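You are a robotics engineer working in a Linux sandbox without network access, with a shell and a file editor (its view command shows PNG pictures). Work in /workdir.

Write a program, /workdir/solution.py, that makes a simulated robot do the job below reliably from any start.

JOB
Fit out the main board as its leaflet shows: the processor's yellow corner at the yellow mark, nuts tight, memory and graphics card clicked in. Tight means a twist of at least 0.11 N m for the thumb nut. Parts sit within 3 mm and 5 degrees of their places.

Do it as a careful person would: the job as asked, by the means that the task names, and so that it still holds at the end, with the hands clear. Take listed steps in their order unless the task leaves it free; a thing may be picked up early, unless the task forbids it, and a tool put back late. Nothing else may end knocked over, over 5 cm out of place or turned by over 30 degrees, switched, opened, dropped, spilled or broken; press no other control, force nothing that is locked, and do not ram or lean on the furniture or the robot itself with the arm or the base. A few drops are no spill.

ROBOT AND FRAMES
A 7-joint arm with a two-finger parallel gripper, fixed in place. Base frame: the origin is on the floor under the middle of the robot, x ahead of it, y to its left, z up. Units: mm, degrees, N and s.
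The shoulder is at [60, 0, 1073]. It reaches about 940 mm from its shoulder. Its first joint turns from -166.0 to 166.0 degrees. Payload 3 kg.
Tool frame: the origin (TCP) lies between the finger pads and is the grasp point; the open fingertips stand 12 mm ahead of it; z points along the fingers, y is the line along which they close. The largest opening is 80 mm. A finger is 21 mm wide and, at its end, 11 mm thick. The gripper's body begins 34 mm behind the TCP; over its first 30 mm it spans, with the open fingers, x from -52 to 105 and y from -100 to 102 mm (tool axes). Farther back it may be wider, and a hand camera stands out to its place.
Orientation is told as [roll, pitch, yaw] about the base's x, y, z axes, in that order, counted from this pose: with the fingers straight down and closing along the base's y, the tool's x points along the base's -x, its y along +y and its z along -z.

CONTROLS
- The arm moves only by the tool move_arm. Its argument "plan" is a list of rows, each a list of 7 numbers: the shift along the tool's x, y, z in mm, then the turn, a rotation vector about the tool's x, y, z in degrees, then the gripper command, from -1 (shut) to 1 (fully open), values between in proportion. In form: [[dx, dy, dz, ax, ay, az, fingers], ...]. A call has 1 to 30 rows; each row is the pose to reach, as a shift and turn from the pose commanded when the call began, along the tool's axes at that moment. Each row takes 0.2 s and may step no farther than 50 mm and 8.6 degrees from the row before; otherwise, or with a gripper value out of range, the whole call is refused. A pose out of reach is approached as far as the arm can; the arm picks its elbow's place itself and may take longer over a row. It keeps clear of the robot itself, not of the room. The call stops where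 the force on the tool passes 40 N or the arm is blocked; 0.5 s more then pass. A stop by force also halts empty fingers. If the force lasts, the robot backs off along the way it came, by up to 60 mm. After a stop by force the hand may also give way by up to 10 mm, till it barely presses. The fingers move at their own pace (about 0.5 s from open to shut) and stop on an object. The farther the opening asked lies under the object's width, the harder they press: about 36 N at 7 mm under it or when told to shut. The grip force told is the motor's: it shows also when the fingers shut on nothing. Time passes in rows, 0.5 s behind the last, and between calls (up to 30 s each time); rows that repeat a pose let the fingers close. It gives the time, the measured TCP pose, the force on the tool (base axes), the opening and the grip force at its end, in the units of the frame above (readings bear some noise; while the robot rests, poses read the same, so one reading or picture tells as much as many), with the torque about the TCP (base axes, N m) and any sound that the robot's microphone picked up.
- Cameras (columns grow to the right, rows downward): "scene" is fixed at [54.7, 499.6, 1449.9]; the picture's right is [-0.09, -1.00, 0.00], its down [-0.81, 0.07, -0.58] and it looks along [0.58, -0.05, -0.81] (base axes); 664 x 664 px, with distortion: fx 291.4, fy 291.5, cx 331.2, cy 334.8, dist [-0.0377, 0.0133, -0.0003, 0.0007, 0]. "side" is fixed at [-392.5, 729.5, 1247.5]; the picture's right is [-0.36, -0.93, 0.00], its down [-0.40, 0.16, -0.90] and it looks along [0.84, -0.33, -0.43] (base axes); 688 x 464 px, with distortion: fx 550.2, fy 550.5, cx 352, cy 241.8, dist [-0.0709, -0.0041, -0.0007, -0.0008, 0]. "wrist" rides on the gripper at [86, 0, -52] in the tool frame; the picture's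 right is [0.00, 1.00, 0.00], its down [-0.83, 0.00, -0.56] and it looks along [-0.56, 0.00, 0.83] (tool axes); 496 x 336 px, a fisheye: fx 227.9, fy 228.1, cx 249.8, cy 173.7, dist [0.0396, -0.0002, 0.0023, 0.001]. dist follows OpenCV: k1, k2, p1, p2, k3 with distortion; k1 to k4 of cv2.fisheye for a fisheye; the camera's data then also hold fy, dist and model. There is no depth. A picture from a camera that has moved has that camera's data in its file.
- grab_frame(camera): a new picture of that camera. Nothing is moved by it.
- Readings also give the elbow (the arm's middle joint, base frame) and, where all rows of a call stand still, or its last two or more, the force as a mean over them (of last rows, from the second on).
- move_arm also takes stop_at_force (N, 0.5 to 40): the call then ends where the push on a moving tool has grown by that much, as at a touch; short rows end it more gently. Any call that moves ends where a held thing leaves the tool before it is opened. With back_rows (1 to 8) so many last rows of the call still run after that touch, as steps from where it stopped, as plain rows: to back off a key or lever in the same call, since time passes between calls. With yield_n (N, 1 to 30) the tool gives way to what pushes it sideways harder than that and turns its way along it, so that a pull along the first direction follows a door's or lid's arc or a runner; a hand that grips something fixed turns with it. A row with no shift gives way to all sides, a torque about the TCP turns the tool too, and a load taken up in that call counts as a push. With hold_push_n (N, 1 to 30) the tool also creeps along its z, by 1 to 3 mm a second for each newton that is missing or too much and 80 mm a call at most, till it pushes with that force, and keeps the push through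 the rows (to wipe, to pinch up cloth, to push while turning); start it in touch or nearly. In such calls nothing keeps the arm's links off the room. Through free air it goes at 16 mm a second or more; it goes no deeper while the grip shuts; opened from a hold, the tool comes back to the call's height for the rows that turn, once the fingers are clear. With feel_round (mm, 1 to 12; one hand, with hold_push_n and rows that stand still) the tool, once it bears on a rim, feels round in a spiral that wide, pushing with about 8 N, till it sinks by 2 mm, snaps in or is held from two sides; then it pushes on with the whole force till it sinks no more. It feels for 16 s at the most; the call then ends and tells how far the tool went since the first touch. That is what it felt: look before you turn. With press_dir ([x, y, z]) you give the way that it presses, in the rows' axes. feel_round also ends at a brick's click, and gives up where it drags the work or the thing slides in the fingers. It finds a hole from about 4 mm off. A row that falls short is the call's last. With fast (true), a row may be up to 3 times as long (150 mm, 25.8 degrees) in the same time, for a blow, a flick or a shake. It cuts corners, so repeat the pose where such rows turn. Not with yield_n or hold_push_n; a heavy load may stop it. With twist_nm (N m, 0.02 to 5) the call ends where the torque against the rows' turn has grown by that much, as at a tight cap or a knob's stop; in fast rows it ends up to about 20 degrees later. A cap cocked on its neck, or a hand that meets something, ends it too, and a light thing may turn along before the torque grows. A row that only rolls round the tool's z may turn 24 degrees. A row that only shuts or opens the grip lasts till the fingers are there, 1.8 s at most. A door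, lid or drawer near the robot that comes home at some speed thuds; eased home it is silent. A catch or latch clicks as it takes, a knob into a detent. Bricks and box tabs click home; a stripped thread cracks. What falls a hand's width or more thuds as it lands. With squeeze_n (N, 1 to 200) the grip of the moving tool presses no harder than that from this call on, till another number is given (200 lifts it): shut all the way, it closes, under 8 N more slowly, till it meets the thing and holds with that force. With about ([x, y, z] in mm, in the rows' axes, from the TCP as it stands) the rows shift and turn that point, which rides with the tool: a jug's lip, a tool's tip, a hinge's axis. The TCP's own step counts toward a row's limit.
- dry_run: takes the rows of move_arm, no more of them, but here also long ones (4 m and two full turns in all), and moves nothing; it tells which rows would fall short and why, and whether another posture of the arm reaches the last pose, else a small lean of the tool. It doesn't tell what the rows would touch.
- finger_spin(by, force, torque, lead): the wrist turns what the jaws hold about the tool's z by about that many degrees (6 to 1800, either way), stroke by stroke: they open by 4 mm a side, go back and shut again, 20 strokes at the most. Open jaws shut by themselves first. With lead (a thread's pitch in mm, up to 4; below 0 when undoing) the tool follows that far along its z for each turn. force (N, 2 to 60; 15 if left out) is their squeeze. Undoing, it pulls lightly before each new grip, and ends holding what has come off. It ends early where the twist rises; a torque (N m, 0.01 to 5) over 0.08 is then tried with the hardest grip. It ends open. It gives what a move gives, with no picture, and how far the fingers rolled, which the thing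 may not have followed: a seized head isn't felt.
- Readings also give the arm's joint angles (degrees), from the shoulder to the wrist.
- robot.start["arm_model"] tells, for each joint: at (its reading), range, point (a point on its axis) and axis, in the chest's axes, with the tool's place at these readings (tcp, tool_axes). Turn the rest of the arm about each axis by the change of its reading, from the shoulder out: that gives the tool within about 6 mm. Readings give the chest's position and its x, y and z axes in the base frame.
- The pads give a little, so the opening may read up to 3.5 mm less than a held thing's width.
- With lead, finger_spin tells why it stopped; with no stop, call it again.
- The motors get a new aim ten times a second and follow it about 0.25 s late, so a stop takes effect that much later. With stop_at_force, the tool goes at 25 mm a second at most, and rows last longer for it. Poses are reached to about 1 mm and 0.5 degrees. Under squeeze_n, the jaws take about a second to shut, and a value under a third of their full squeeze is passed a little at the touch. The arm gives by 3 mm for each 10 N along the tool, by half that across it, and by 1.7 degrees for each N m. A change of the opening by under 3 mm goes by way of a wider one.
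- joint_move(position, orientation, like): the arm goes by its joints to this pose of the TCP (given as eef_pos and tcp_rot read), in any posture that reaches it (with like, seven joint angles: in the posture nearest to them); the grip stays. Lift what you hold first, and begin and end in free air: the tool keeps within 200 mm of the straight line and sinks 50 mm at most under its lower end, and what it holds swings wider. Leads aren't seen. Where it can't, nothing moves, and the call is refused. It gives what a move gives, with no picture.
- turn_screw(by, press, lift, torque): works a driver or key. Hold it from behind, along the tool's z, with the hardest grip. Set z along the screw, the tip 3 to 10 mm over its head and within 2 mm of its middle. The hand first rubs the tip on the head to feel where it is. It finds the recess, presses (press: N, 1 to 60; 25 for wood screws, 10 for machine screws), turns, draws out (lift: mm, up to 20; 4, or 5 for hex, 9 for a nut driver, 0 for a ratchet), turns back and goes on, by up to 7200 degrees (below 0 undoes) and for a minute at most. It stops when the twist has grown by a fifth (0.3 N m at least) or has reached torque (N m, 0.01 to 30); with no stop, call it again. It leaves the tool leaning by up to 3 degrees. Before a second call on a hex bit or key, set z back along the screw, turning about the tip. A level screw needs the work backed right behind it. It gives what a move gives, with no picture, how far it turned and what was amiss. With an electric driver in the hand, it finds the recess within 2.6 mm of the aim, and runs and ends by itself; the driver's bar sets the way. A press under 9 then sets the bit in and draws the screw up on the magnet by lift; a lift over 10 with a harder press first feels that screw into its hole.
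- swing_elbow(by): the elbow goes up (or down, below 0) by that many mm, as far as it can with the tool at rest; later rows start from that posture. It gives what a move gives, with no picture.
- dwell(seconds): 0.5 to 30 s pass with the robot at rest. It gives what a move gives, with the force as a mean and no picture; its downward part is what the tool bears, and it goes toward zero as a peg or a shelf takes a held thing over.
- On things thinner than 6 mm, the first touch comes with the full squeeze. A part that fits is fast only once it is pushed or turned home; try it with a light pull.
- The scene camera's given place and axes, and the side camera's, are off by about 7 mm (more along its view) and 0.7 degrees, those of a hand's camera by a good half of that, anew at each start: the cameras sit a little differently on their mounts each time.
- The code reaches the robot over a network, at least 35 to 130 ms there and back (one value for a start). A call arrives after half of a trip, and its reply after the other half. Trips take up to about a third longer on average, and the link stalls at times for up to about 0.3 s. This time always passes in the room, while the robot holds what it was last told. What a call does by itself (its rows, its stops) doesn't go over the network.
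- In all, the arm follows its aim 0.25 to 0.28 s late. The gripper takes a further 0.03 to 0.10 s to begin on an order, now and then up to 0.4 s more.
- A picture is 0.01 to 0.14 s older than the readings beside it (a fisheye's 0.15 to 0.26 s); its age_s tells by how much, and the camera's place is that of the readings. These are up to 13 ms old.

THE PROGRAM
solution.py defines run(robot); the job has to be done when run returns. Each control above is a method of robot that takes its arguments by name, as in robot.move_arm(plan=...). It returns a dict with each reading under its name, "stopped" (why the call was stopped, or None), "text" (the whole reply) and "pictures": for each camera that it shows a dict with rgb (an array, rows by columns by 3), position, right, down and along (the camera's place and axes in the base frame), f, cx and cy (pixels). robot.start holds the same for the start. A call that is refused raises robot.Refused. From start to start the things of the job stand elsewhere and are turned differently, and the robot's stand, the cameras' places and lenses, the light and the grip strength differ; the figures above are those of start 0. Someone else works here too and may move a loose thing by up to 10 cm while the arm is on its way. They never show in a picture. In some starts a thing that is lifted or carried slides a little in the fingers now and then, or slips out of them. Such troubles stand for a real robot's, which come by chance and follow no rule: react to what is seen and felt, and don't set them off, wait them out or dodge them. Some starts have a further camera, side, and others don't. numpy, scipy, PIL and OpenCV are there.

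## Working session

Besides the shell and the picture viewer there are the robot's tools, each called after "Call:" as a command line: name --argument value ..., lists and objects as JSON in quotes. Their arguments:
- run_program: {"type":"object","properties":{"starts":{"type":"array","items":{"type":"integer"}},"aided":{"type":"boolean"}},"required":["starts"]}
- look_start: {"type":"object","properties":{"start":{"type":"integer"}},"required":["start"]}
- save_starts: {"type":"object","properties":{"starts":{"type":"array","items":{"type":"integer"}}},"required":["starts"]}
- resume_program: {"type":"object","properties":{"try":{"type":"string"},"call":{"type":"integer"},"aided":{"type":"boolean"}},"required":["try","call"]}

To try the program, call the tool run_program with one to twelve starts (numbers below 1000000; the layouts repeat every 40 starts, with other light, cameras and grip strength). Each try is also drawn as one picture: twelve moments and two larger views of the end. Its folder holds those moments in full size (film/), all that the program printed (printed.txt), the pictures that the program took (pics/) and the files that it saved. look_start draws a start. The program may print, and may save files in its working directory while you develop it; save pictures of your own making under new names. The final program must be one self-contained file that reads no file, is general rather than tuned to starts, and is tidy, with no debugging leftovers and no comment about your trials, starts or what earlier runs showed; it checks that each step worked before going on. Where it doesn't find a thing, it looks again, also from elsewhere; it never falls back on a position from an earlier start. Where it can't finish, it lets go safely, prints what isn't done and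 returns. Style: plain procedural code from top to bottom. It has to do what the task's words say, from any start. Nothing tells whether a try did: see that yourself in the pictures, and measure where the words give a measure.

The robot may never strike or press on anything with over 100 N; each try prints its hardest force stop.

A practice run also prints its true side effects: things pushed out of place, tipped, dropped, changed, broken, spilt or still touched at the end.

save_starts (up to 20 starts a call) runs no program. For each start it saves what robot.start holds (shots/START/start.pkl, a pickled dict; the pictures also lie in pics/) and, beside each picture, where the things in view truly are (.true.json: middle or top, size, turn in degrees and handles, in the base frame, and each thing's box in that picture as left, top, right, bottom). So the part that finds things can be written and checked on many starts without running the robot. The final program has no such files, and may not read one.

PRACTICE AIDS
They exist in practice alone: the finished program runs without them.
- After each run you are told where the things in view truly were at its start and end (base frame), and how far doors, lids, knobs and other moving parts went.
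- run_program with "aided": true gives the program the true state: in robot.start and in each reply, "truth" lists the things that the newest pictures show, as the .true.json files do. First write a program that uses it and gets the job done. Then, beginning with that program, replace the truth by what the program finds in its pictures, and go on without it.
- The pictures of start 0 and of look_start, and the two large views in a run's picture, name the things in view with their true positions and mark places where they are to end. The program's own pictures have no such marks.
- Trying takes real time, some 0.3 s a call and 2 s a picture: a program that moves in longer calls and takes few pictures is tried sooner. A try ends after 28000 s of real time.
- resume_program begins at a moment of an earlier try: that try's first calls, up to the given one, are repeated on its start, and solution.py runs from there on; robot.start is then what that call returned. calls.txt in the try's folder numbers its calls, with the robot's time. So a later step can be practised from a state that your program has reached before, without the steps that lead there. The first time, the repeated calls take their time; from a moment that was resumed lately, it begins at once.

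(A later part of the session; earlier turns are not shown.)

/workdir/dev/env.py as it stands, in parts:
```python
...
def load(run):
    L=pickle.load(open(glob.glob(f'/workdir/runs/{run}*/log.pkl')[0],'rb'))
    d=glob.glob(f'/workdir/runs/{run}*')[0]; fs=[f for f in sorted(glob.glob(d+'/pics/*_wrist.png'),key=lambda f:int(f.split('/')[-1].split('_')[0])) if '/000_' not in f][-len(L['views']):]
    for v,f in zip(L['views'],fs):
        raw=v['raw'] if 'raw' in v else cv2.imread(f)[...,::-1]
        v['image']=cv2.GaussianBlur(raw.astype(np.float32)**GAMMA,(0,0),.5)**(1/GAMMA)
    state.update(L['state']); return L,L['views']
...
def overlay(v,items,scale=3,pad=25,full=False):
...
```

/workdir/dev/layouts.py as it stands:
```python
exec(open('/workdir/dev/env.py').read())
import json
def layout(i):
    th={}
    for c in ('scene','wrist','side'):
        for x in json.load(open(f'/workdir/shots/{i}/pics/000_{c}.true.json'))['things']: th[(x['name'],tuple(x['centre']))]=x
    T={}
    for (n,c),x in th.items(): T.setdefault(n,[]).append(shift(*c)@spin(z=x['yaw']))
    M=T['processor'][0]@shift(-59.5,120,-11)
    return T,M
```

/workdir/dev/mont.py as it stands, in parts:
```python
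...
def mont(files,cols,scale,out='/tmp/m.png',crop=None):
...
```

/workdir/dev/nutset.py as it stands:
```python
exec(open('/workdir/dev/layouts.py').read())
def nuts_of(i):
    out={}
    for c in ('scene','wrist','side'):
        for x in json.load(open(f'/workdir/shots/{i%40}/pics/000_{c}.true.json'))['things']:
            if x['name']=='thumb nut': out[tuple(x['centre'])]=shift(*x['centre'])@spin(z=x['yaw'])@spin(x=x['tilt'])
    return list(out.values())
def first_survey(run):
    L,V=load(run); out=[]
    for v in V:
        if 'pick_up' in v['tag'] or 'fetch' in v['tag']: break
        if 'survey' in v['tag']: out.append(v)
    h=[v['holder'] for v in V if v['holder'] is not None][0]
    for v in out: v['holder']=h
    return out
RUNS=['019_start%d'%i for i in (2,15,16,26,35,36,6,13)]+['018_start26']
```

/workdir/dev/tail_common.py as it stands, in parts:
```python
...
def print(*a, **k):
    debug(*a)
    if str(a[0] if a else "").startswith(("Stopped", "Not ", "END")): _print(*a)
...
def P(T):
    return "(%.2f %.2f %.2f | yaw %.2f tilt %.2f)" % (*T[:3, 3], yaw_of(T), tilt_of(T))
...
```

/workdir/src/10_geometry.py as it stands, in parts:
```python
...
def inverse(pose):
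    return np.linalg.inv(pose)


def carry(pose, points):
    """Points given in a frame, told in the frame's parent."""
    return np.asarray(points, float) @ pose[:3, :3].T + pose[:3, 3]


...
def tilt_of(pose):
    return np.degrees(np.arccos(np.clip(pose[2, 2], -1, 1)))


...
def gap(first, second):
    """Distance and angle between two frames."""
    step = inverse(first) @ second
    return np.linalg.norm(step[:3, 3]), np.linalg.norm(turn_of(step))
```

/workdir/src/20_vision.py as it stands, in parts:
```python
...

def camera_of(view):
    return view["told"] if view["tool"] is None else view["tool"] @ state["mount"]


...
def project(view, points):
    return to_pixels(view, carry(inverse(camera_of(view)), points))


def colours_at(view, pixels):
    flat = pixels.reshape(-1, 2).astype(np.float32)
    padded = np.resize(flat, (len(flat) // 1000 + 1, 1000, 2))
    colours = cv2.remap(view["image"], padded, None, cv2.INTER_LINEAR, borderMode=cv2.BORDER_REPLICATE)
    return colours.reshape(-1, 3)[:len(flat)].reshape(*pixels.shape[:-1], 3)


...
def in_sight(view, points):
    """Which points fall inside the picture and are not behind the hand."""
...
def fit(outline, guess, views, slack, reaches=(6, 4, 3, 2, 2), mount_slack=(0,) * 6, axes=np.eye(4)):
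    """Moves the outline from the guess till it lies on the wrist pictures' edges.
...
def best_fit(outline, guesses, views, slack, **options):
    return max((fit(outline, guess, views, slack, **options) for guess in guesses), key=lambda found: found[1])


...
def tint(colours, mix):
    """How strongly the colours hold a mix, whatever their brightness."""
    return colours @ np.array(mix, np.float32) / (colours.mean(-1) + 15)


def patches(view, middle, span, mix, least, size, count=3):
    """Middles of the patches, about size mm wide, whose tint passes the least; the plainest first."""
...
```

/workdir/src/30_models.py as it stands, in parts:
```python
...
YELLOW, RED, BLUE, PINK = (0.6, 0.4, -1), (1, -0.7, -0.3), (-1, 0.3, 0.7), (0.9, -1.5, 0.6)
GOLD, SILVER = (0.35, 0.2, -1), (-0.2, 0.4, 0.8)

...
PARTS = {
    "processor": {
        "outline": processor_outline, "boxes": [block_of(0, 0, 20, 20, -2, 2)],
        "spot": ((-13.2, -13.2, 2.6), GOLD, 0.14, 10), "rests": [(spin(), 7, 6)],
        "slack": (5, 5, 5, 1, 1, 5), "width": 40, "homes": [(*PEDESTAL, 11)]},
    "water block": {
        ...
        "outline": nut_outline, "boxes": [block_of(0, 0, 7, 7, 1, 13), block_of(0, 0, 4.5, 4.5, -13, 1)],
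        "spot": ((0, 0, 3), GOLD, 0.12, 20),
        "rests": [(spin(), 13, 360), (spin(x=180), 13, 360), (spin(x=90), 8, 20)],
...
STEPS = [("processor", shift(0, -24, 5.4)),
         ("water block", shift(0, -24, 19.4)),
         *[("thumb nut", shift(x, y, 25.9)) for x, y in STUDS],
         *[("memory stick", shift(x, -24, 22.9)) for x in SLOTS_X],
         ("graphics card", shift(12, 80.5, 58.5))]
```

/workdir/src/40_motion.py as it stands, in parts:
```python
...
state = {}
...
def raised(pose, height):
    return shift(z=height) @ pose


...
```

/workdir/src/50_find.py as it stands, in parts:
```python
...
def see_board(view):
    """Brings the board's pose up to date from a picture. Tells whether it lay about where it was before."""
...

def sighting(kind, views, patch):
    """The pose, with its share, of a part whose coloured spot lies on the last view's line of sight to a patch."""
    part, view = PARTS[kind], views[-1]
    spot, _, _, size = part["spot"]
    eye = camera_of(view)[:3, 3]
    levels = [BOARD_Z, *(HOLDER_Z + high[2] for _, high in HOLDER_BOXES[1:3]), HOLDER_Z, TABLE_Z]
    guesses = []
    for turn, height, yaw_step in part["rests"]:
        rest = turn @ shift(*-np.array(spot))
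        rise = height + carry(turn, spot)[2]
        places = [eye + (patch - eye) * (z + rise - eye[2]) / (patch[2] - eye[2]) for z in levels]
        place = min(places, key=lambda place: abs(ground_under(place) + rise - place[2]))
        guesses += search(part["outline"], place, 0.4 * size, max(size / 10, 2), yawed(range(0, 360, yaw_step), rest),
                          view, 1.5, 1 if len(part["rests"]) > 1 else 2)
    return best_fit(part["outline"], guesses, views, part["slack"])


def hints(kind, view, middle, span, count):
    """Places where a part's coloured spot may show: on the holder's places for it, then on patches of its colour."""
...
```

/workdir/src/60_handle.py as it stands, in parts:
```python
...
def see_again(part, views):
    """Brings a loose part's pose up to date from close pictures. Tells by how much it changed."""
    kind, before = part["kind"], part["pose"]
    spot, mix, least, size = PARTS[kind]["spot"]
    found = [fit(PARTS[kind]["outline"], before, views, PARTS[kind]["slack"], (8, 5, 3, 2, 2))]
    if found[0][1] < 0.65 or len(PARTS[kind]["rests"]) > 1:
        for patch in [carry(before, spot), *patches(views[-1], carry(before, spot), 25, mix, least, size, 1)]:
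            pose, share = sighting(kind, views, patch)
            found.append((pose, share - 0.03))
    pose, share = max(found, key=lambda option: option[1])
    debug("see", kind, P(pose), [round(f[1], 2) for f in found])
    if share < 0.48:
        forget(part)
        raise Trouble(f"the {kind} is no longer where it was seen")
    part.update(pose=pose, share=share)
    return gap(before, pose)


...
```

View /tmp/m.png

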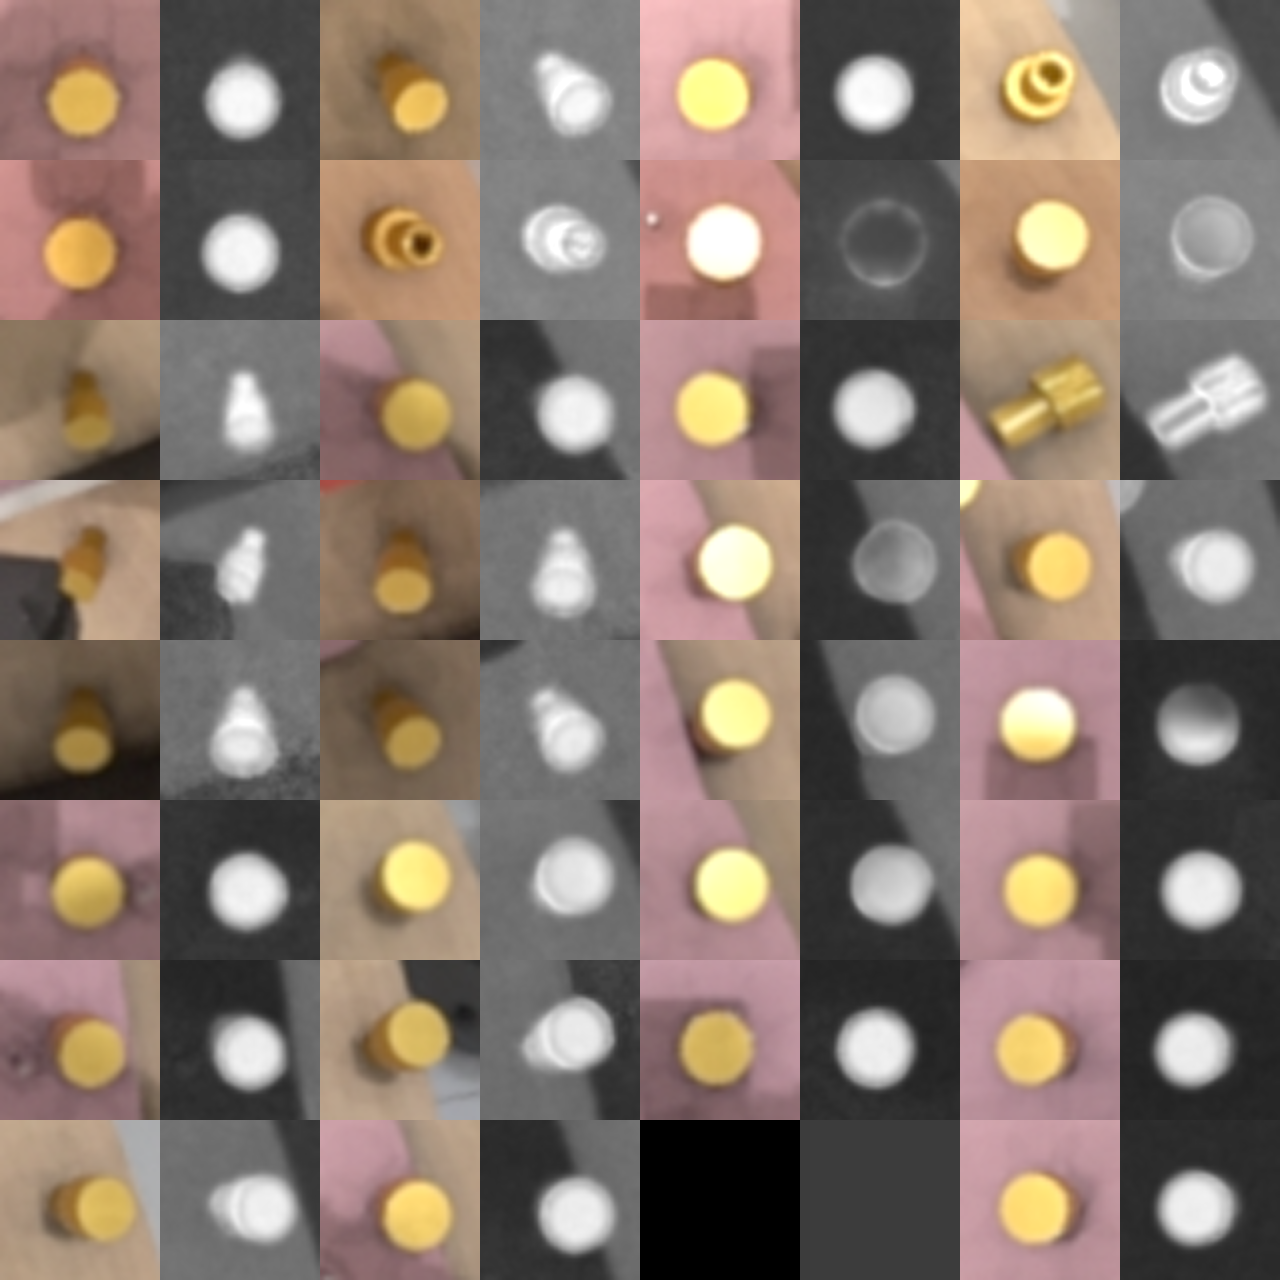

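```bash
cd /workdir && cat > /tmp/n3.py <<'EOF'
exec(open('/workdir/dev/nutset.py').read())
GOLD=tuple(eval(sys.argv[1])); least=float(sys.argv[2]); gain=float(sys.argv[3])
PARTS['thumb nut']['spot']=((0,0,3),GOLD,least,20)
def hues(view):
    im=view['image']; return dict(view,image=gain*im/(im.mean(2,keepdims=True)+15))
ims=[];rows=[];miss=0
for run in RUNS[:8]:
    N=nuts_of(int(run.split('start')[1]))
    for v in first_survey(run)[:4]:
        at(v); eye=camera_of(v)[:3,3]; mid=eye+camera_of(v)[:3,2]*(eye[2]-769)/-camera_of(v)[2,2]
        hit=set(); t=time.time(); h=hues(v)
        for p in hints('thumb nut',v,mid,270,6):
            pose,sh=sighting('thumb nut',[h],p); d=[gap(n,pose)[0] for n in N]; k=int(np.argmin(d)); ok=d[k]<12
            if ok: hit.add(k)
            rng=np.linalg.norm(pose[:3,3]-eye)
            pts=carry(pose,[(x,y,z) for x in (-3,3) for y in (-3,3) for z in (4,9)]+[(0,0,-3),(0,0,-8)]); col=colours_at(v,project(v,pts))
            rows.append((ok,sh,rng,d[k],abs(tilt_of(pose)-tilt_of(N[k])),*np.median(col,0),np.median(tint(col,GOLD))))
            if (not ok and sh>0.45) or (ok and sh<0.6): ims.append(cv2.resize(overlay(v,[(nut_outline,pose)],4,10),(110,110)))
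        vis=[k for k,n in enumerate(N) if in_sight(v,n[None,:3,3]).all() and np.abs(n[:2,3]-mid[:2]).max()<270]
        miss+=len([k for k in vis if k not in hit])
R=np.array(rows,float)
print('missed',miss,'true'); print(R[R[:,0]==1][:,1:][np.argsort(R[R[:,0]==1][:,1])][:8], np.percentile(R[R[:,0]==1][:,1],[10,25,50,75]))
print('false',(R[:,0]==0).sum()); print(R[R[:,0]==0][:,1:][np.argsort(-R[R[:,0]==0][:,1])][:10])
print('wrong rest',((R[:,0]==1)&(R[:,4]>20)).sum(),'of',(R[:,0]==1).sum())
mont(ims,10,1)
EOF
python3 /tmp/n3.py '(0,1,-1)' 0.42 130 > /tmp/a.txt & python3 /tmp/n3.py '(-0.2,1.1,-0.9)' 0.30 130 > /tmp/b.txt; wait; cat /tmp/a.txt /tmp/b.txt
```

```text
missed 11 true
[[  0.58 319.59   0.58   0.   105.79  71.94  22.45   0.6 ]
 [  0.59 253.54   2.14   0.01 146.08 111.67  44.33   0.57]
 [  0.63 217.85   0.69   0.02 245.88 232.21 146.1    0.39]
 [  0.65 247.97   1.01   0.01 189.08 142.71  58.1    0.55]
 [  0.65 400.62   1.67   0.01 146.85 109.42  44.3    0.56]
 [  0.66 273.81   5.9   90.01 153.24 103.33  37.78   0.54]
 [  0.68 274.85   0.77   0.02 127.67  84.28  26.97   0.61]
 [  0.68 280.77   1.25   0.01 160.89 114.71  45.69   0.58]] [0.71 0.8  0.84 0.88]
false 39
[[  0.42 419.18 314.4   90.    38.27  79.31  51.31   0.4 ]
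 [  0.42 302.29 198.53  90.    42.34  90.41  58.3    0.4 ]
 [  0.41 402.28 270.42  90.01  39.76  77.91  48.74   0.42]
 [  0.4  410.12 278.81  90.    40.03  75.09  47.54   0.4 ]
 [  0.4  381.95 196.73  89.98  36.03  71.72  43.12   0.43]
 [  0.4  286.97 187.42  89.99  38.33  67.97  42.12   0.4 ]
 [  0.39 454.73 346.95 180.    37.7   72.71  44.33   0.43]
 [  0.39 222.17  76.42  90.   181.8  181.93 181.75   0.  ]
 [  0.39 222.93  77.29  90.   174.84 174.48 177.49  -0.02]
 [  0.38 213.84  77.1  179.98 113.02 111.64 109.57   0.02]]
wrong rest 9 of 97
missed 38 true
[[  0.53 233.43   0.54   0.   252.83 231.81 153.9    0.29]
 [  0.56 253.71   2.42   0.01 145.75 112.21  44.37   0.46]
 [  0.62 229.75   9.51   0.01 254.81 254.88 195.79   0.21]
 [  0.65 320.7    1.53   0.01 110.04  78.28  27.75   0.47]
 [  0.66 280.77   1.26   0.01 160.89 114.71  45.69   0.43]
 [  0.67 304.21   6.47  90.   139.35  90.7   32.82   0.41]
 [  0.69 312.53   6.21  90.01 114.61  84.87  32.77   0.45]
 [  0.7  217.84   0.55   0.02 245.84 233.21 148.46   0.33]] [0.7  0.76 0.81 0.86]
false 90
[[  0.83 282.22 191.7   90.    48.14  77.37  48.8    0.42]
 [  0.67 321.58 229.4   90.01  39.32  79.17  56.78   0.38]
 [  0.65 332.14 217.43  89.99  27.48  64.76  42.94   0.42]
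 [  0.62 369.55 219.6   90.01  27.6   59.99  41.33   0.39]
 [  0.58 377.03 296.8   90.01  26.    52.97  31.37   0.47]
 [  0.56 292.03 225.57  90.    36.27  68.13  47.39   0.37]
 [  0.55 352.12 257.96  90.    43.53  82.15  57.59   0.4 ]
 [  0.54 454.11 399.4   89.99  36.3   71.97  50.     0.4 ]
 [  0.53 345.98 252.05  89.99  47.94  83.34  57.91   0.36]
 [  0.52 345.2  211.16 179.99  39.54  79.37  52.83   0.44]]
wrong rest 4 of 70
```

```bash
cd /workdir && cat > /tmp/n4.py <<'EOF'
exec(open('/workdir/dev/nutset.py').read())
def hues(view):
    im=view['image']; return dict(view,image=130*im/(im.mean(2,keepdims=True)+15))
OLD=GOLD; NEW=(0.15,0.85,-1)
res={}
for run in ['019_start%d'%i for i in (2,15,16,26,36,13)]:
    L,V=load(run)
    for v in V:
        at(v)
        for name,mix,f in (('old',OLD,lambda v:v),('newraw',NEW,lambda v:v),('hue',NEW,hues)):
            GOLD=mix
            if 'aim_at' in v['tag'] and v['held'] and v['held']['kind']=='thumb nut':
                g=v['tool']@v['held']['gripped']
                p,s=fit(nut_outline,g,[f(v)],(0.4,0.7,0.4,0.5,0.3,0.7),(4,3,2,2),axes=v['tool'])
                p2,s2=fit(nut_outline,g,[f(v)],(1.5,0.7,2,0.7,1.5,0.7),(4,3,2,2),axes=v['tool'])
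                res.setdefault(('held',name),[]).append([s,*(inverse(v['tool'])@p)[:3,3]]); res.setdefault(('held loose',name),[]).append([s2,*(inverse(v['tool'])@p2)[:3,3]])
            if 'check_fitted' in v['tag'] and 2<=len(v['fitted'])<6:
                debug=lambda *a:0; see_board(v); pl=state['board']@STEPS[len(v['fitted'])][1]
                p,s=fit(nut_outline,pl,[f(v)],(1,1,2,1,1,1)); res.setdefault(('fitted',name),[]).append([s,*(inverse(v['tool'])[:3,:3]@(p[:3,3]-pl[:3,3]))])
            if 'nut_height' in v['tag']:
                debug=lambda *a:0; see_board(v); pl=state['board']@STEPS[len(v['fitted'])][1]
                p,s=best_fit(nut_outline,[raised(pl,z) for z in (0,2,4,6)],[f(v)],(1,1,2,1,1,1)); res.setdefault(('height',name),[]).append([s,*(inverse(v['tool'])[:3,:3]@(p[:3,3]-pl[:3,3]))])
for k in sorted(res): r=np.array(res[k]); print(k,len(r),'mean',r.mean(0),'sd',r.std(0),'min share %.2f'%r[:,0].min())
EOF
python3 /tmp/n4.py
```

```text
('fitted', 'hue') 21 mean [ 0.79 -0.28  0.03 -0.45] sd [0.05 0.06 0.17 0.39] min share 0.69
('fitted', 'newraw') 21 mean [ 0.79 -0.12 -0.04  0.15] sd [0.06 0.09 0.09 0.1 ] min share 0.64
('fitted', 'old') 21 mean [ 0.8  -0.12 -0.03  0.19] sd [0.05 0.11 0.11 0.1 ] min share 0.71
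('height', 'hue') 81 mean [ 0.81 -0.39 -0.04 -0.6 ] sd [0.06 0.28 0.16 1.03] min share 0.65
('height', 'newraw') 81 mean [ 0.82 -0.05 -0.05 -0.74] sd [0.06 0.24 0.14 0.87] min share 0.63
('height', 'old') 81 mean [ 0.83 -0.08 -0.04 -0.72] sd [0.05 0.28 0.14 0.84] min share 0.71
('held', 'hue') 30 mean [ 0.78 -0.08  0.02 17.81] sd [0.08 0.33 0.24 0.46] min share 0.56
('held', 'newraw') 30 mean [ 0.76 -0.04 -0.   17.81] sd [0.12 0.32 0.14 0.44] min share 0.53
('held', 'old') 30 mean [ 0.83 -0.06  0.01 17.78] sd [0.08 0.31 0.14 0.44] min share 0.66
('held loose', 'hue') 30 mean [ 0.87 -0.54  0.01 18.08] sd [0.07 0.39 0.21 0.54] min share 0.57
('held loose', 'newraw') 30 mean [ 0.79  0.17 -0.01 17.59] sd [0.13 0.31 0.14 0.5 ] min share 0.58
('held loose', 'old') 30 mean [ 0.89  0.17  0.01 17.48] sd [0.05 0.35 0.14 0.51] min share 0.76
```

```bash
cd /workdir && sed -i "s/^GOLD=tuple(eval(sys.argv\[1\]));/SP=tuple(eval(sys.argv[1])); GOLD=SP if len(sys.argv)>4 else GOLD;/; s/((0,0,3),GOLD,least,20)/((0,0,3),SP,least,20)/" /tmp/n3.py; python3 /tmp/n3.py '(0.15,0.85,-1)' 0.41 130 > /tmp/a.txt & python3 /tmp/n3.py '(0.15,0.85,-1)' 0.41 130 1 > /tmp/b.txt; wait; cat /tmp/a.txt /tmp/b.txt
```

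```text
missed 8 true
[[  0.26 300.32   8.28  89.99 110.63  60.11  17.39   0.41]
 [  0.32 320.07   4.3    0.01 210.44 184.64 111.23  -0.02]
 [  0.35 326.41   2.93 179.99 254.15 237.35 145.48  -0.05]
 [  0.43 234.14   2.27 180.   252.83 231.51 148.93  -0.07]
 [  0.52 217.85   0.79   0.02 245.84 231.53 144.48  -0.05]
 [  0.54 318.78   1.25   0.01 100.7   65.35  17.66   0.4 ]
 [  0.6  253.46   2.02   0.01 146.19 111.63  44.32   0.25]
 [  0.63 235.54   0.39   0.01 250.04 229.34 131.68   0.01]] [0.66 0.74 0.82 0.89]
false 40
[[  0.74 310.12 267.08   0.   205.3  125.62  77.84   0.12]
 [  0.55 415.86 291.97  90.   105.12  78.35  42.01   0.12]
 [  0.54 411.61 296.62  90.01 106.1   88.58  52.37   0.02]
 [  0.53 295.18 244.9  179.99 200.56 110.25  58.29   0.24]
 [  0.52 415.62 290.15  89.98 104.48  77.86  40.95   0.13]
 [  0.51 343.39 290.44 179.99 189.44 108.55  63.49   0.17]
 [  0.45 324.58 189.67  90.   231.63 126.84  65.11   0.26]
 [  0.42 321.66 255.19  90.   187.52 112.33  71.87   0.11]
 [  0.41 300.47  78.72   0.01 229.7  216.53 204.77  -0.36]
 [  0.41 298.98  75.28 180.   232.59 227.02 226.75  -0.4 ]]
wrong rest 13 of 101
missed 8 true
[[  0.31 320.27   5.35   0.01 172.92 145.37  94.68   0.38]
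 [  0.51 318.86   1.39   0.02 102.8   67.71  20.29   0.67]
 [  0.53 233.42   0.54   0.01 252.82 231.8  153.85   0.36]
 [  0.59 217.85   0.74   0.03 245.88 231.93 145.45   0.4 ]
 [  0.59 253.54   2.13   0.01 146.08 111.67  44.3    0.61]
 [  0.6  296.84   1.63   0.01 125.4   72.54  20.59   0.68]
 [  0.61 325.62   0.33   0.01 254.46 240.65 149.41   0.4 ]
 [  0.63 227.08   9.16   0.   174.11 133.54  53.     0.64]] [0.67 0.79 0.84 0.88]
false 40
[[  0.74 310.19 267.18   0.   205.35 125.16  77.95   0.38]
 [  0.64 295.34 244.24   0.01 209.2  177.79 158.05   0.13]
 [  0.48 337.99 282.36   0.01 189.18 121.27 142.22   0.08]
 [  0.44 415.33 289.78  89.99 104.3   77.87  41.23   0.46]
 [  0.41 298.96  75.2  180.   232.78 227.25 226.96   0.02]
 [  0.41 300.47  78.71   0.01 229.7  216.53 204.76   0.06]
 [  0.41 298.01  67.1   90.   200.81 199.17 192.04   0.04]
 [  0.39 325.02 190.64  90.   227.39 147.47  98.07   0.36]
 [  0.39 288.75 191.24  90.    46.29  72.32  44.11   0.35]
 [  0.38 213.84  77.1  179.98 113.02 111.64 109.57   0.02]]
wrong rest 9 of 101
```

```bash
cd /workdir && python3 - <<'EOF'
def sub(path, old, new):
    s=open(path).read(); assert old in s, (path, old); open(path,'w').write(s.replace(old,new))
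sub('src/20_vision.py','''def camera_of(view):''','''def by_hue(view):
    """The view by its green against its blue alone; in it, brass looks the same in light and shade."""
    image = view["image"]
    return dict(view, image=130 * image[..., [1, 1, 2]] / (image.mean(2, keepdims=True) + 15))


def camera_of(view):''')
sub('src/30_models.py','GOLD, SILVER = (0.35, 0.2, -1), (-0.2, 0.4, 0.8)','GOLD, BRASS, SILVER = (0.35, 0.2, -1), (0.08, 0.92, -1), (-0.2, 0.4, 0.8)')
sub('src/30_models.py','"spot": ((0, 0, 3), GOLD, 0.12, 20),','"spot": ((0, 0, 3), BRASS, 0.42, 20),')
sub('src/50_find.py','''def sighting(kind, views, patch):''','''def plainest(kind, views):
    """The views in the form that shows a loose part of this kind best."""
    return [by_hue(view) for view in views] if kind == "thumb nut" else views


def sighting(kind, views, patch):''')
sub('src/50_find.py','''    part, view = PARTS[kind], views[-1]
    spot, _, _, size = part["spot"]
    eye = camera_of(view)[:3, 3]
''','''    part, views = PARTS[kind], plainest(kind, views)
    spot, _, _, size = part["spot"]
    eye = camera_of(views[-1])[:3, 3]
''')
sub('src/50_find.py','''                          view, 1.5, 1 if''','''                          views[-1], 1.5, 1 if''')
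sub('src/60_handle.py','''before, views, PARTS[kind]["slack"], (8''','''before, plainest(kind, views), PARTS[kind]["slack"], (8''')
EOF
cat > /tmp/n3.py <<'EOF'
exec(open('/workdir/dev/nutset.py').read())
ims=[];rows=[];miss=0
for run in RUNS[:8]:
    N=nuts_of(int(run.split('start')[1]))
    for v in first_survey(run)[:4]:
        at(v); eye=camera_of(v)[:3,3]; mid=eye+camera_of(v)[:3,2]*(eye[2]-769)/-camera_of(v)[2,2]
        hit=set()
        for p in hints('thumb nut',v,mid,270,6):
            pose,sh=sighting('thumb nut',[v],p); d=[gap(n,pose)[0] for n in N]; k=int(np.argmin(d)); ok=d[k]<12
            if ok: hit.add(k)
            rows.append((ok,sh,np.linalg.norm(pose[:3,3]-eye),d[k],abs(tilt_of(pose)-tilt_of(N[k]))))
        vis=[k for k,n in enumerate(N) if in_sight(v,n[None,:3,3]).all() and np.abs(n[:2,3]-mid[:2]).max()<270]
        miss+=len([k for k in vis if k not in hit])
R=np.array(rows,float)
print('missed',miss,'true',np.sort(R[R[:,0]==1][:,1])[:8], np.percentile(R[R[:,0]==1][:,1],[10,25,50,75]))
print('false',(R[:,0]==0).sum(),-np.sort(-R[R[:,0]==0][:,1])[:10])
print('wrong rest',((R[:,0]==1)&(R[:,4]>20)).sum(),'of',(R[:,0]==1).sum())
EOF
cat > /tmp/n5.py <<'EOF'
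# close looks at nuts, replayed
exec(open('/workdir/dev/nutset.py').read())
for run in RUNS[:8]:
    L,V=load(run); N=nuts_of(int(run.split('start')[1])); prev=None
    for v in V:
        if 'pick_up' not in v['tag'] or not 2<=len(v['fitted'])<6: prev=None; continue
        at(v); c=camera_of(v)
        if 'look' in v['tag']: views=[v]; g=carry(c,(0,0,150)); g=c[:3,3]+c[:3,2]*(c[2,3]-760)/-c[2,2]
        else: views=views+[v]
        ps=patches(v,g,40,BRASS,0.42,20,1)
        if not ps: print(run,v['n'],'no patch'); continue
        p,s=sighting('thumb nut',views,ps[0]); g=p[:3,3]
        k=min(N,key=lambda n:gap(n,p)[0]); print(run[4:],v['n'],len(views),'%.2f'%s,P(p),'d',(p-k)[:3,3] if gap(k,p)[0]<15 else '', round(tilt_of(k)))
EOF
python3 /tmp/n3.py > /tmp/a.txt & python3 /tmp/n5.py > /tmp/b.txt; wait; cat /tmp/a.txt /tmp/b.txt
```

```text
missed 7 true [0.3  0.44 0.52 0.59 0.62 0.64 0.66 0.68] [0.7  0.77 0.82 0.87]
false 35 [0.74 0.64 0.48 0.47 0.46 0.42 0.4  0.4  0.39 0.39]
wrong rest 8 of 102
start2 24 1 0.78 (427.65 614.96 761.99 | yaw 0.00 tilt 0.01) d [ 0.65 -0.04 -0.01] 0
start2 25 2 0.80 (427.51 615.36 761.91 | yaw 0.00 tilt 0.04) d [ 0.51  0.36 -0.09] 0
start2 33 1 0.84 (378.93 639.07 761.94 | yaw 0.00 tilt 0.02) d [-0.07  0.07 -0.06] 0
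start2 34 2 0.85 (378.77 639.23 761.80 | yaw 0.00 tilt 0.02) d [-0.23  0.23 -0.2 ] 0
start2 42 1 0.62 (362.09 509.87 753.04 | yaw 180.00 tilt 179.97) d [0.09 0.87 0.04] 180
start2 43 2 0.72 (362.18 509.77 752.85 | yaw -180.00 tilt 179.99) d [ 0.18  0.77 -0.15] 180
start2 44 1 0.80 (264.05 662.45 753.01 | yaw -0.00 tilt 0.03) d [0.05 0.45 0.01] 0
start2 45 2 0.78 (263.93 662.33 753.00 | yaw 0.00 tilt 0.05) d [-0.07  0.33 -0.  ] 0
start2 53 1 0.91 (500.30 544.60 756.99 | yaw 49.06 tilt 89.97) d  0
start2 61 1 0.92 (500.27 544.49 757.00 | yaw 49.07 tilt 89.97) d  0
start2 62 2 0.92 (500.27 544.53 756.94 | yaw 50.06 tilt 89.95) d  0
start2 63 1 0.88 (501.82 540.48 756.95 | yaw 49.34 tilt 90.03) d  0
start2 64 2 0.84 (502.01 540.71 756.89 | yaw 50.74 tilt 90.03) d  0
start2 65 1 0.86 (449.44 531.83 770.90 | yaw 0.00 tilt 0.05) d  0
start2 66 2 0.85 (449.54 531.57 770.84 | yaw 0.01 tilt 0.10) d  0
start2 70 1 0.86 (449.54 531.70 770.90 | yaw 0.00 tilt 0.05) d  0
start2 71 2 0.85 (449.55 531.60 770.72 | yaw 0.01 tilt 0.07) d  0
start2 75 1 0.84 (449.89 531.57 770.90 | yaw 0.00 tilt 0.05) d  0
start2 76 2 0.85 (449.65 531.79 770.68 | yaw 0.01 tilt 0.08) d  0
start2 80 1 0.85 (449.39 531.82 770.91 | yaw 0.00 tilt 0.04) d  0
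start2 81 2 0.85 (449.51 531.77 770.76 | yaw 0.01 tilt 0.11) d  0
start2 85 1 0.84 (449.32 531.45 770.91 | yaw 0.00 tilt 0.05) d  0
start2 86 2 0.83 (449.43 531.58 770.82 | yaw 0.01 tilt 0.12) d  0
start15 24 1 0.83 (378.38 447.41 753.03 | yaw 0.00 tilt 0.09) d [0.38 0.41 0.03] 0
start15 25 2 0.82 (378.19 447.67 752.87 | yaw 0.00 tilt 0.10) d [ 0.19  0.67 -0.13] 0
start15 32 1 0.90 (408.27 543.09 762.01 | yaw 0.00 tilt 0.03) d [0.27 0.09 0.01] 0
start15 33 2 0.88 (408.27 543.19 762.03 | yaw 0.00 tilt 0.02) d [0.27 0.19 0.03] 0
start15 41 1 0.70 (320.27 497.94 753.02 | yaw 180.00 tilt 179.98) d [-0.73 -0.06  0.02] 180
start15 42 2 0.81 (320.32 497.98 753.30 | yaw 180.00 tilt 179.91) d [-0.68 -0.02  0.3 ] 180
start15 43 1 0.79 (537.61 490.27 757.01 | yaw -107.56 tilt 90.00) d  0
start15 44 2 0.84 (537.69 489.89 757.24 | yaw 72.14 tilt 89.96) d  0
start15 45 1 0.94 (469.29 522.63 757.03 | yaw 48.73 tilt 89.97) d  0
start15 46 2 0.86 (469.56 522.51 757.15 | yaw -131.27 tilt 90.01) d  0
start15 47 1 0.91 (470.19 459.62 770.89 | yaw 0.00 tilt 0.02) d  0
start15 48 2 0.88 (470.30 459.49 770.97 | yaw 0.00 tilt 0.06) d  0
start15 55 1 0.93 (409.74 492.93 761.95 | yaw 0.00 tilt 0.02) d [-0.26 -0.07 -0.05] 0
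start15 56 2 0.91 (409.70 493.15 761.96 | yaw 0.00 tilt 0.02) d [-0.3   0.15 -0.04] 0
start16 26 1 0.89 (416.16 586.38 761.99 | yaw 0.00 tilt 0.01) d [ 0.16  0.38 -0.01] 0
start16 27 2 0.89 (416.15 586.65 762.04 | yaw 0.00 tilt 0.05) d [0.15 0.65 0.04] 0
start16 36 1 0.92 (325.26 580.88 761.98 | yaw 0.00 tilt 0.02) d [ 0.26  0.88 -0.02] 0
start16 37 2 0.87 (325.37 580.77 762.02 | yaw 0.00 tilt 0.02) d [0.37 0.77 0.02] 0
start16 45 1 0.74 (307.01 771.84 752.99 | yaw 0.00 tilt 0.03) d [ 0.01 -0.16 -0.01] 0
start16 46 2 0.85 (307.05 771.96 753.06 | yaw 0.00 tilt 0.07) d [ 0.05 -0.04  0.06] 0
start16 47 1 0.90 (440.72 581.92 761.95 | yaw 0.00 tilt 0.02) d  0
start16 48 2 0.88 (440.75 582.02 761.97 | yaw 0.00 tilt 0.03) d  0
019_start16 58 no patch
019_start16 70 no patch
019_start16 82 no patch
019_start16 94 no patch
019_start16 106 no patch
019_start16 118 no patch
start26 25 1 0.82 (271.19 729.94 753.00 | yaw 0.00 tilt 0.01) d [ 0.19 -0.06 -0.  ] 0
start26 26 2 0.84 (271.25 730.00 753.01 | yaw 0.00 tilt 0.01) d [ 0.25 -0.    0.01] 0
start26 34 1 0.77 (349.70 797.97 752.96 | yaw 0.00 tilt 0.02) d [ 0.7  -1.03 -0.04] 0
start26 40 1 0.74 (252.29 562.81 752.99 | yaw -0.00 tilt 0.01) d [ 0.29 -0.19 -0.01] 0
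start26 41 2 0.74 (252.35 562.89 752.94 | yaw 0.00 tilt 0.03) d [ 0.35 -0.11 -0.06] 0
start26 50 1 0.84 (287.99 555.11 761.92 | yaw 0.00 tilt 0.06) d [-0.01  0.11 -0.08] 0
start26 51 2 0.88 (287.95 555.16 761.85 | yaw 0.00 tilt 0.11) d [-0.05  0.16 -0.15] 0
start26 59 1 0.78 (349.33 798.40 752.95 | yaw 0.00 tilt 0.01) d [ 0.33 -0.6  -0.05] 0
start26 63 1 0.73 (349.80 797.91 752.96 | yaw 0.00 tilt 0.01) d [ 0.8  -1.09 -0.04] 0
start26 64 2 0.84 (349.62 798.44 752.71 | yaw 0.00 tilt 0.03) d [ 0.62 -0.56 -0.29] 0
start26 68 1 0.78 (349.20 799.51 752.96 | yaw 0.00 tilt 0.02) d [ 0.2   0.51 -0.04] 0
start26 72 1 0.77 (347.14 804.00 747.99 | yaw 18.08 tilt 90.02) d [-1.86  5.   -5.01] 0
start26 76 1 0.85 (349.49 798.40 752.90 | yaw 0.00 tilt 0.04) d [ 0.49 -0.6  -0.1 ] 0
start26 80 1 0.81 (349.17 798.98 752.94 | yaw 0.00 tilt 0.02) d [ 0.17 -0.02 -0.06] 0
start36 23 1 0.72 (291.94 517.56 752.99 | yaw 0.00 tilt 0.01) d [ 0.94 -0.44 -0.01] 0
start36 24 2 0.69 (291.37 517.27 752.87 | yaw 0.00 tilt 0.05) d [ 0.37 -0.73 -0.13] 0
start36 32 1 0.82 (352.48 600.96 762.00 | yaw -0.00 tilt 0.01) d [-0.52 -0.04 -0.  ] 0
start36 33 2 0.79 (352.67 600.87 762.06 | yaw -0.00 tilt 0.03) d [-0.33 -0.13  0.06] 0
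start36 41 1 0.86 (302.69 566.82 762.00 | yaw 0.00 tilt 0.03) d [ 0.69 -0.18 -0.  ] 0
start36 42 2 0.84 (302.50 566.86 761.96 | yaw -0.00 tilt 0.03) d [ 0.5  -0.14 -0.04] 0
start36 51 1 0.83 (311.70 601.88 761.96 | yaw 0.00 tilt 0.02) d [ 0.7  -0.12 -0.04] 0
start36 52 2 0.82 (311.38 601.86 761.76 | yaw 0.00 tilt 0.03) d [ 0.38 -0.14 -0.24] 0
019_start13 22 no patch
start13 28 1 0.90 (293.45 594.34 761.97 | yaw 0.00 tilt 0.02) d [-0.55  0.34 -0.03] 0
start13 29 2 0.89 (293.50 594.41 761.99 | yaw 0.01 tilt 0.09) d [-0.5   0.41 -0.01] 0
start13 37 1 0.73 (333.93 467.07 752.96 | yaw 0.00 tilt 0.05) d [-0.07  0.07 -0.04] 0
start13 38 2 0.74 (333.82 467.15 752.92 | yaw 0.00 tilt 0.05) d [-0.18  0.15 -0.08] 0
start13 47 1 0.91 (401.54 609.88 762.04 | yaw -0.00 tilt 0.04) d [-0.46 -0.12  0.04] 0
start13 48 2 0.91 (401.47 610.01 761.94 | yaw 0.00 tilt 0.04) d [-0.53  0.01 -0.06] 0
start13 58 1 0.46 (654.29 458.05 775.41 | yaw 25.62 tilt 90.01) d  0
start13 67 1 0.81 (252.51 554.59 752.98 | yaw 0.00 tilt 0.02) d [-0.49  0.59 -0.02] 0
start13 68 2 0.81 (252.38 554.68 752.87 | yaw 0.00 tilt 0.03) d [-0.62  0.68 -0.13] 0
```

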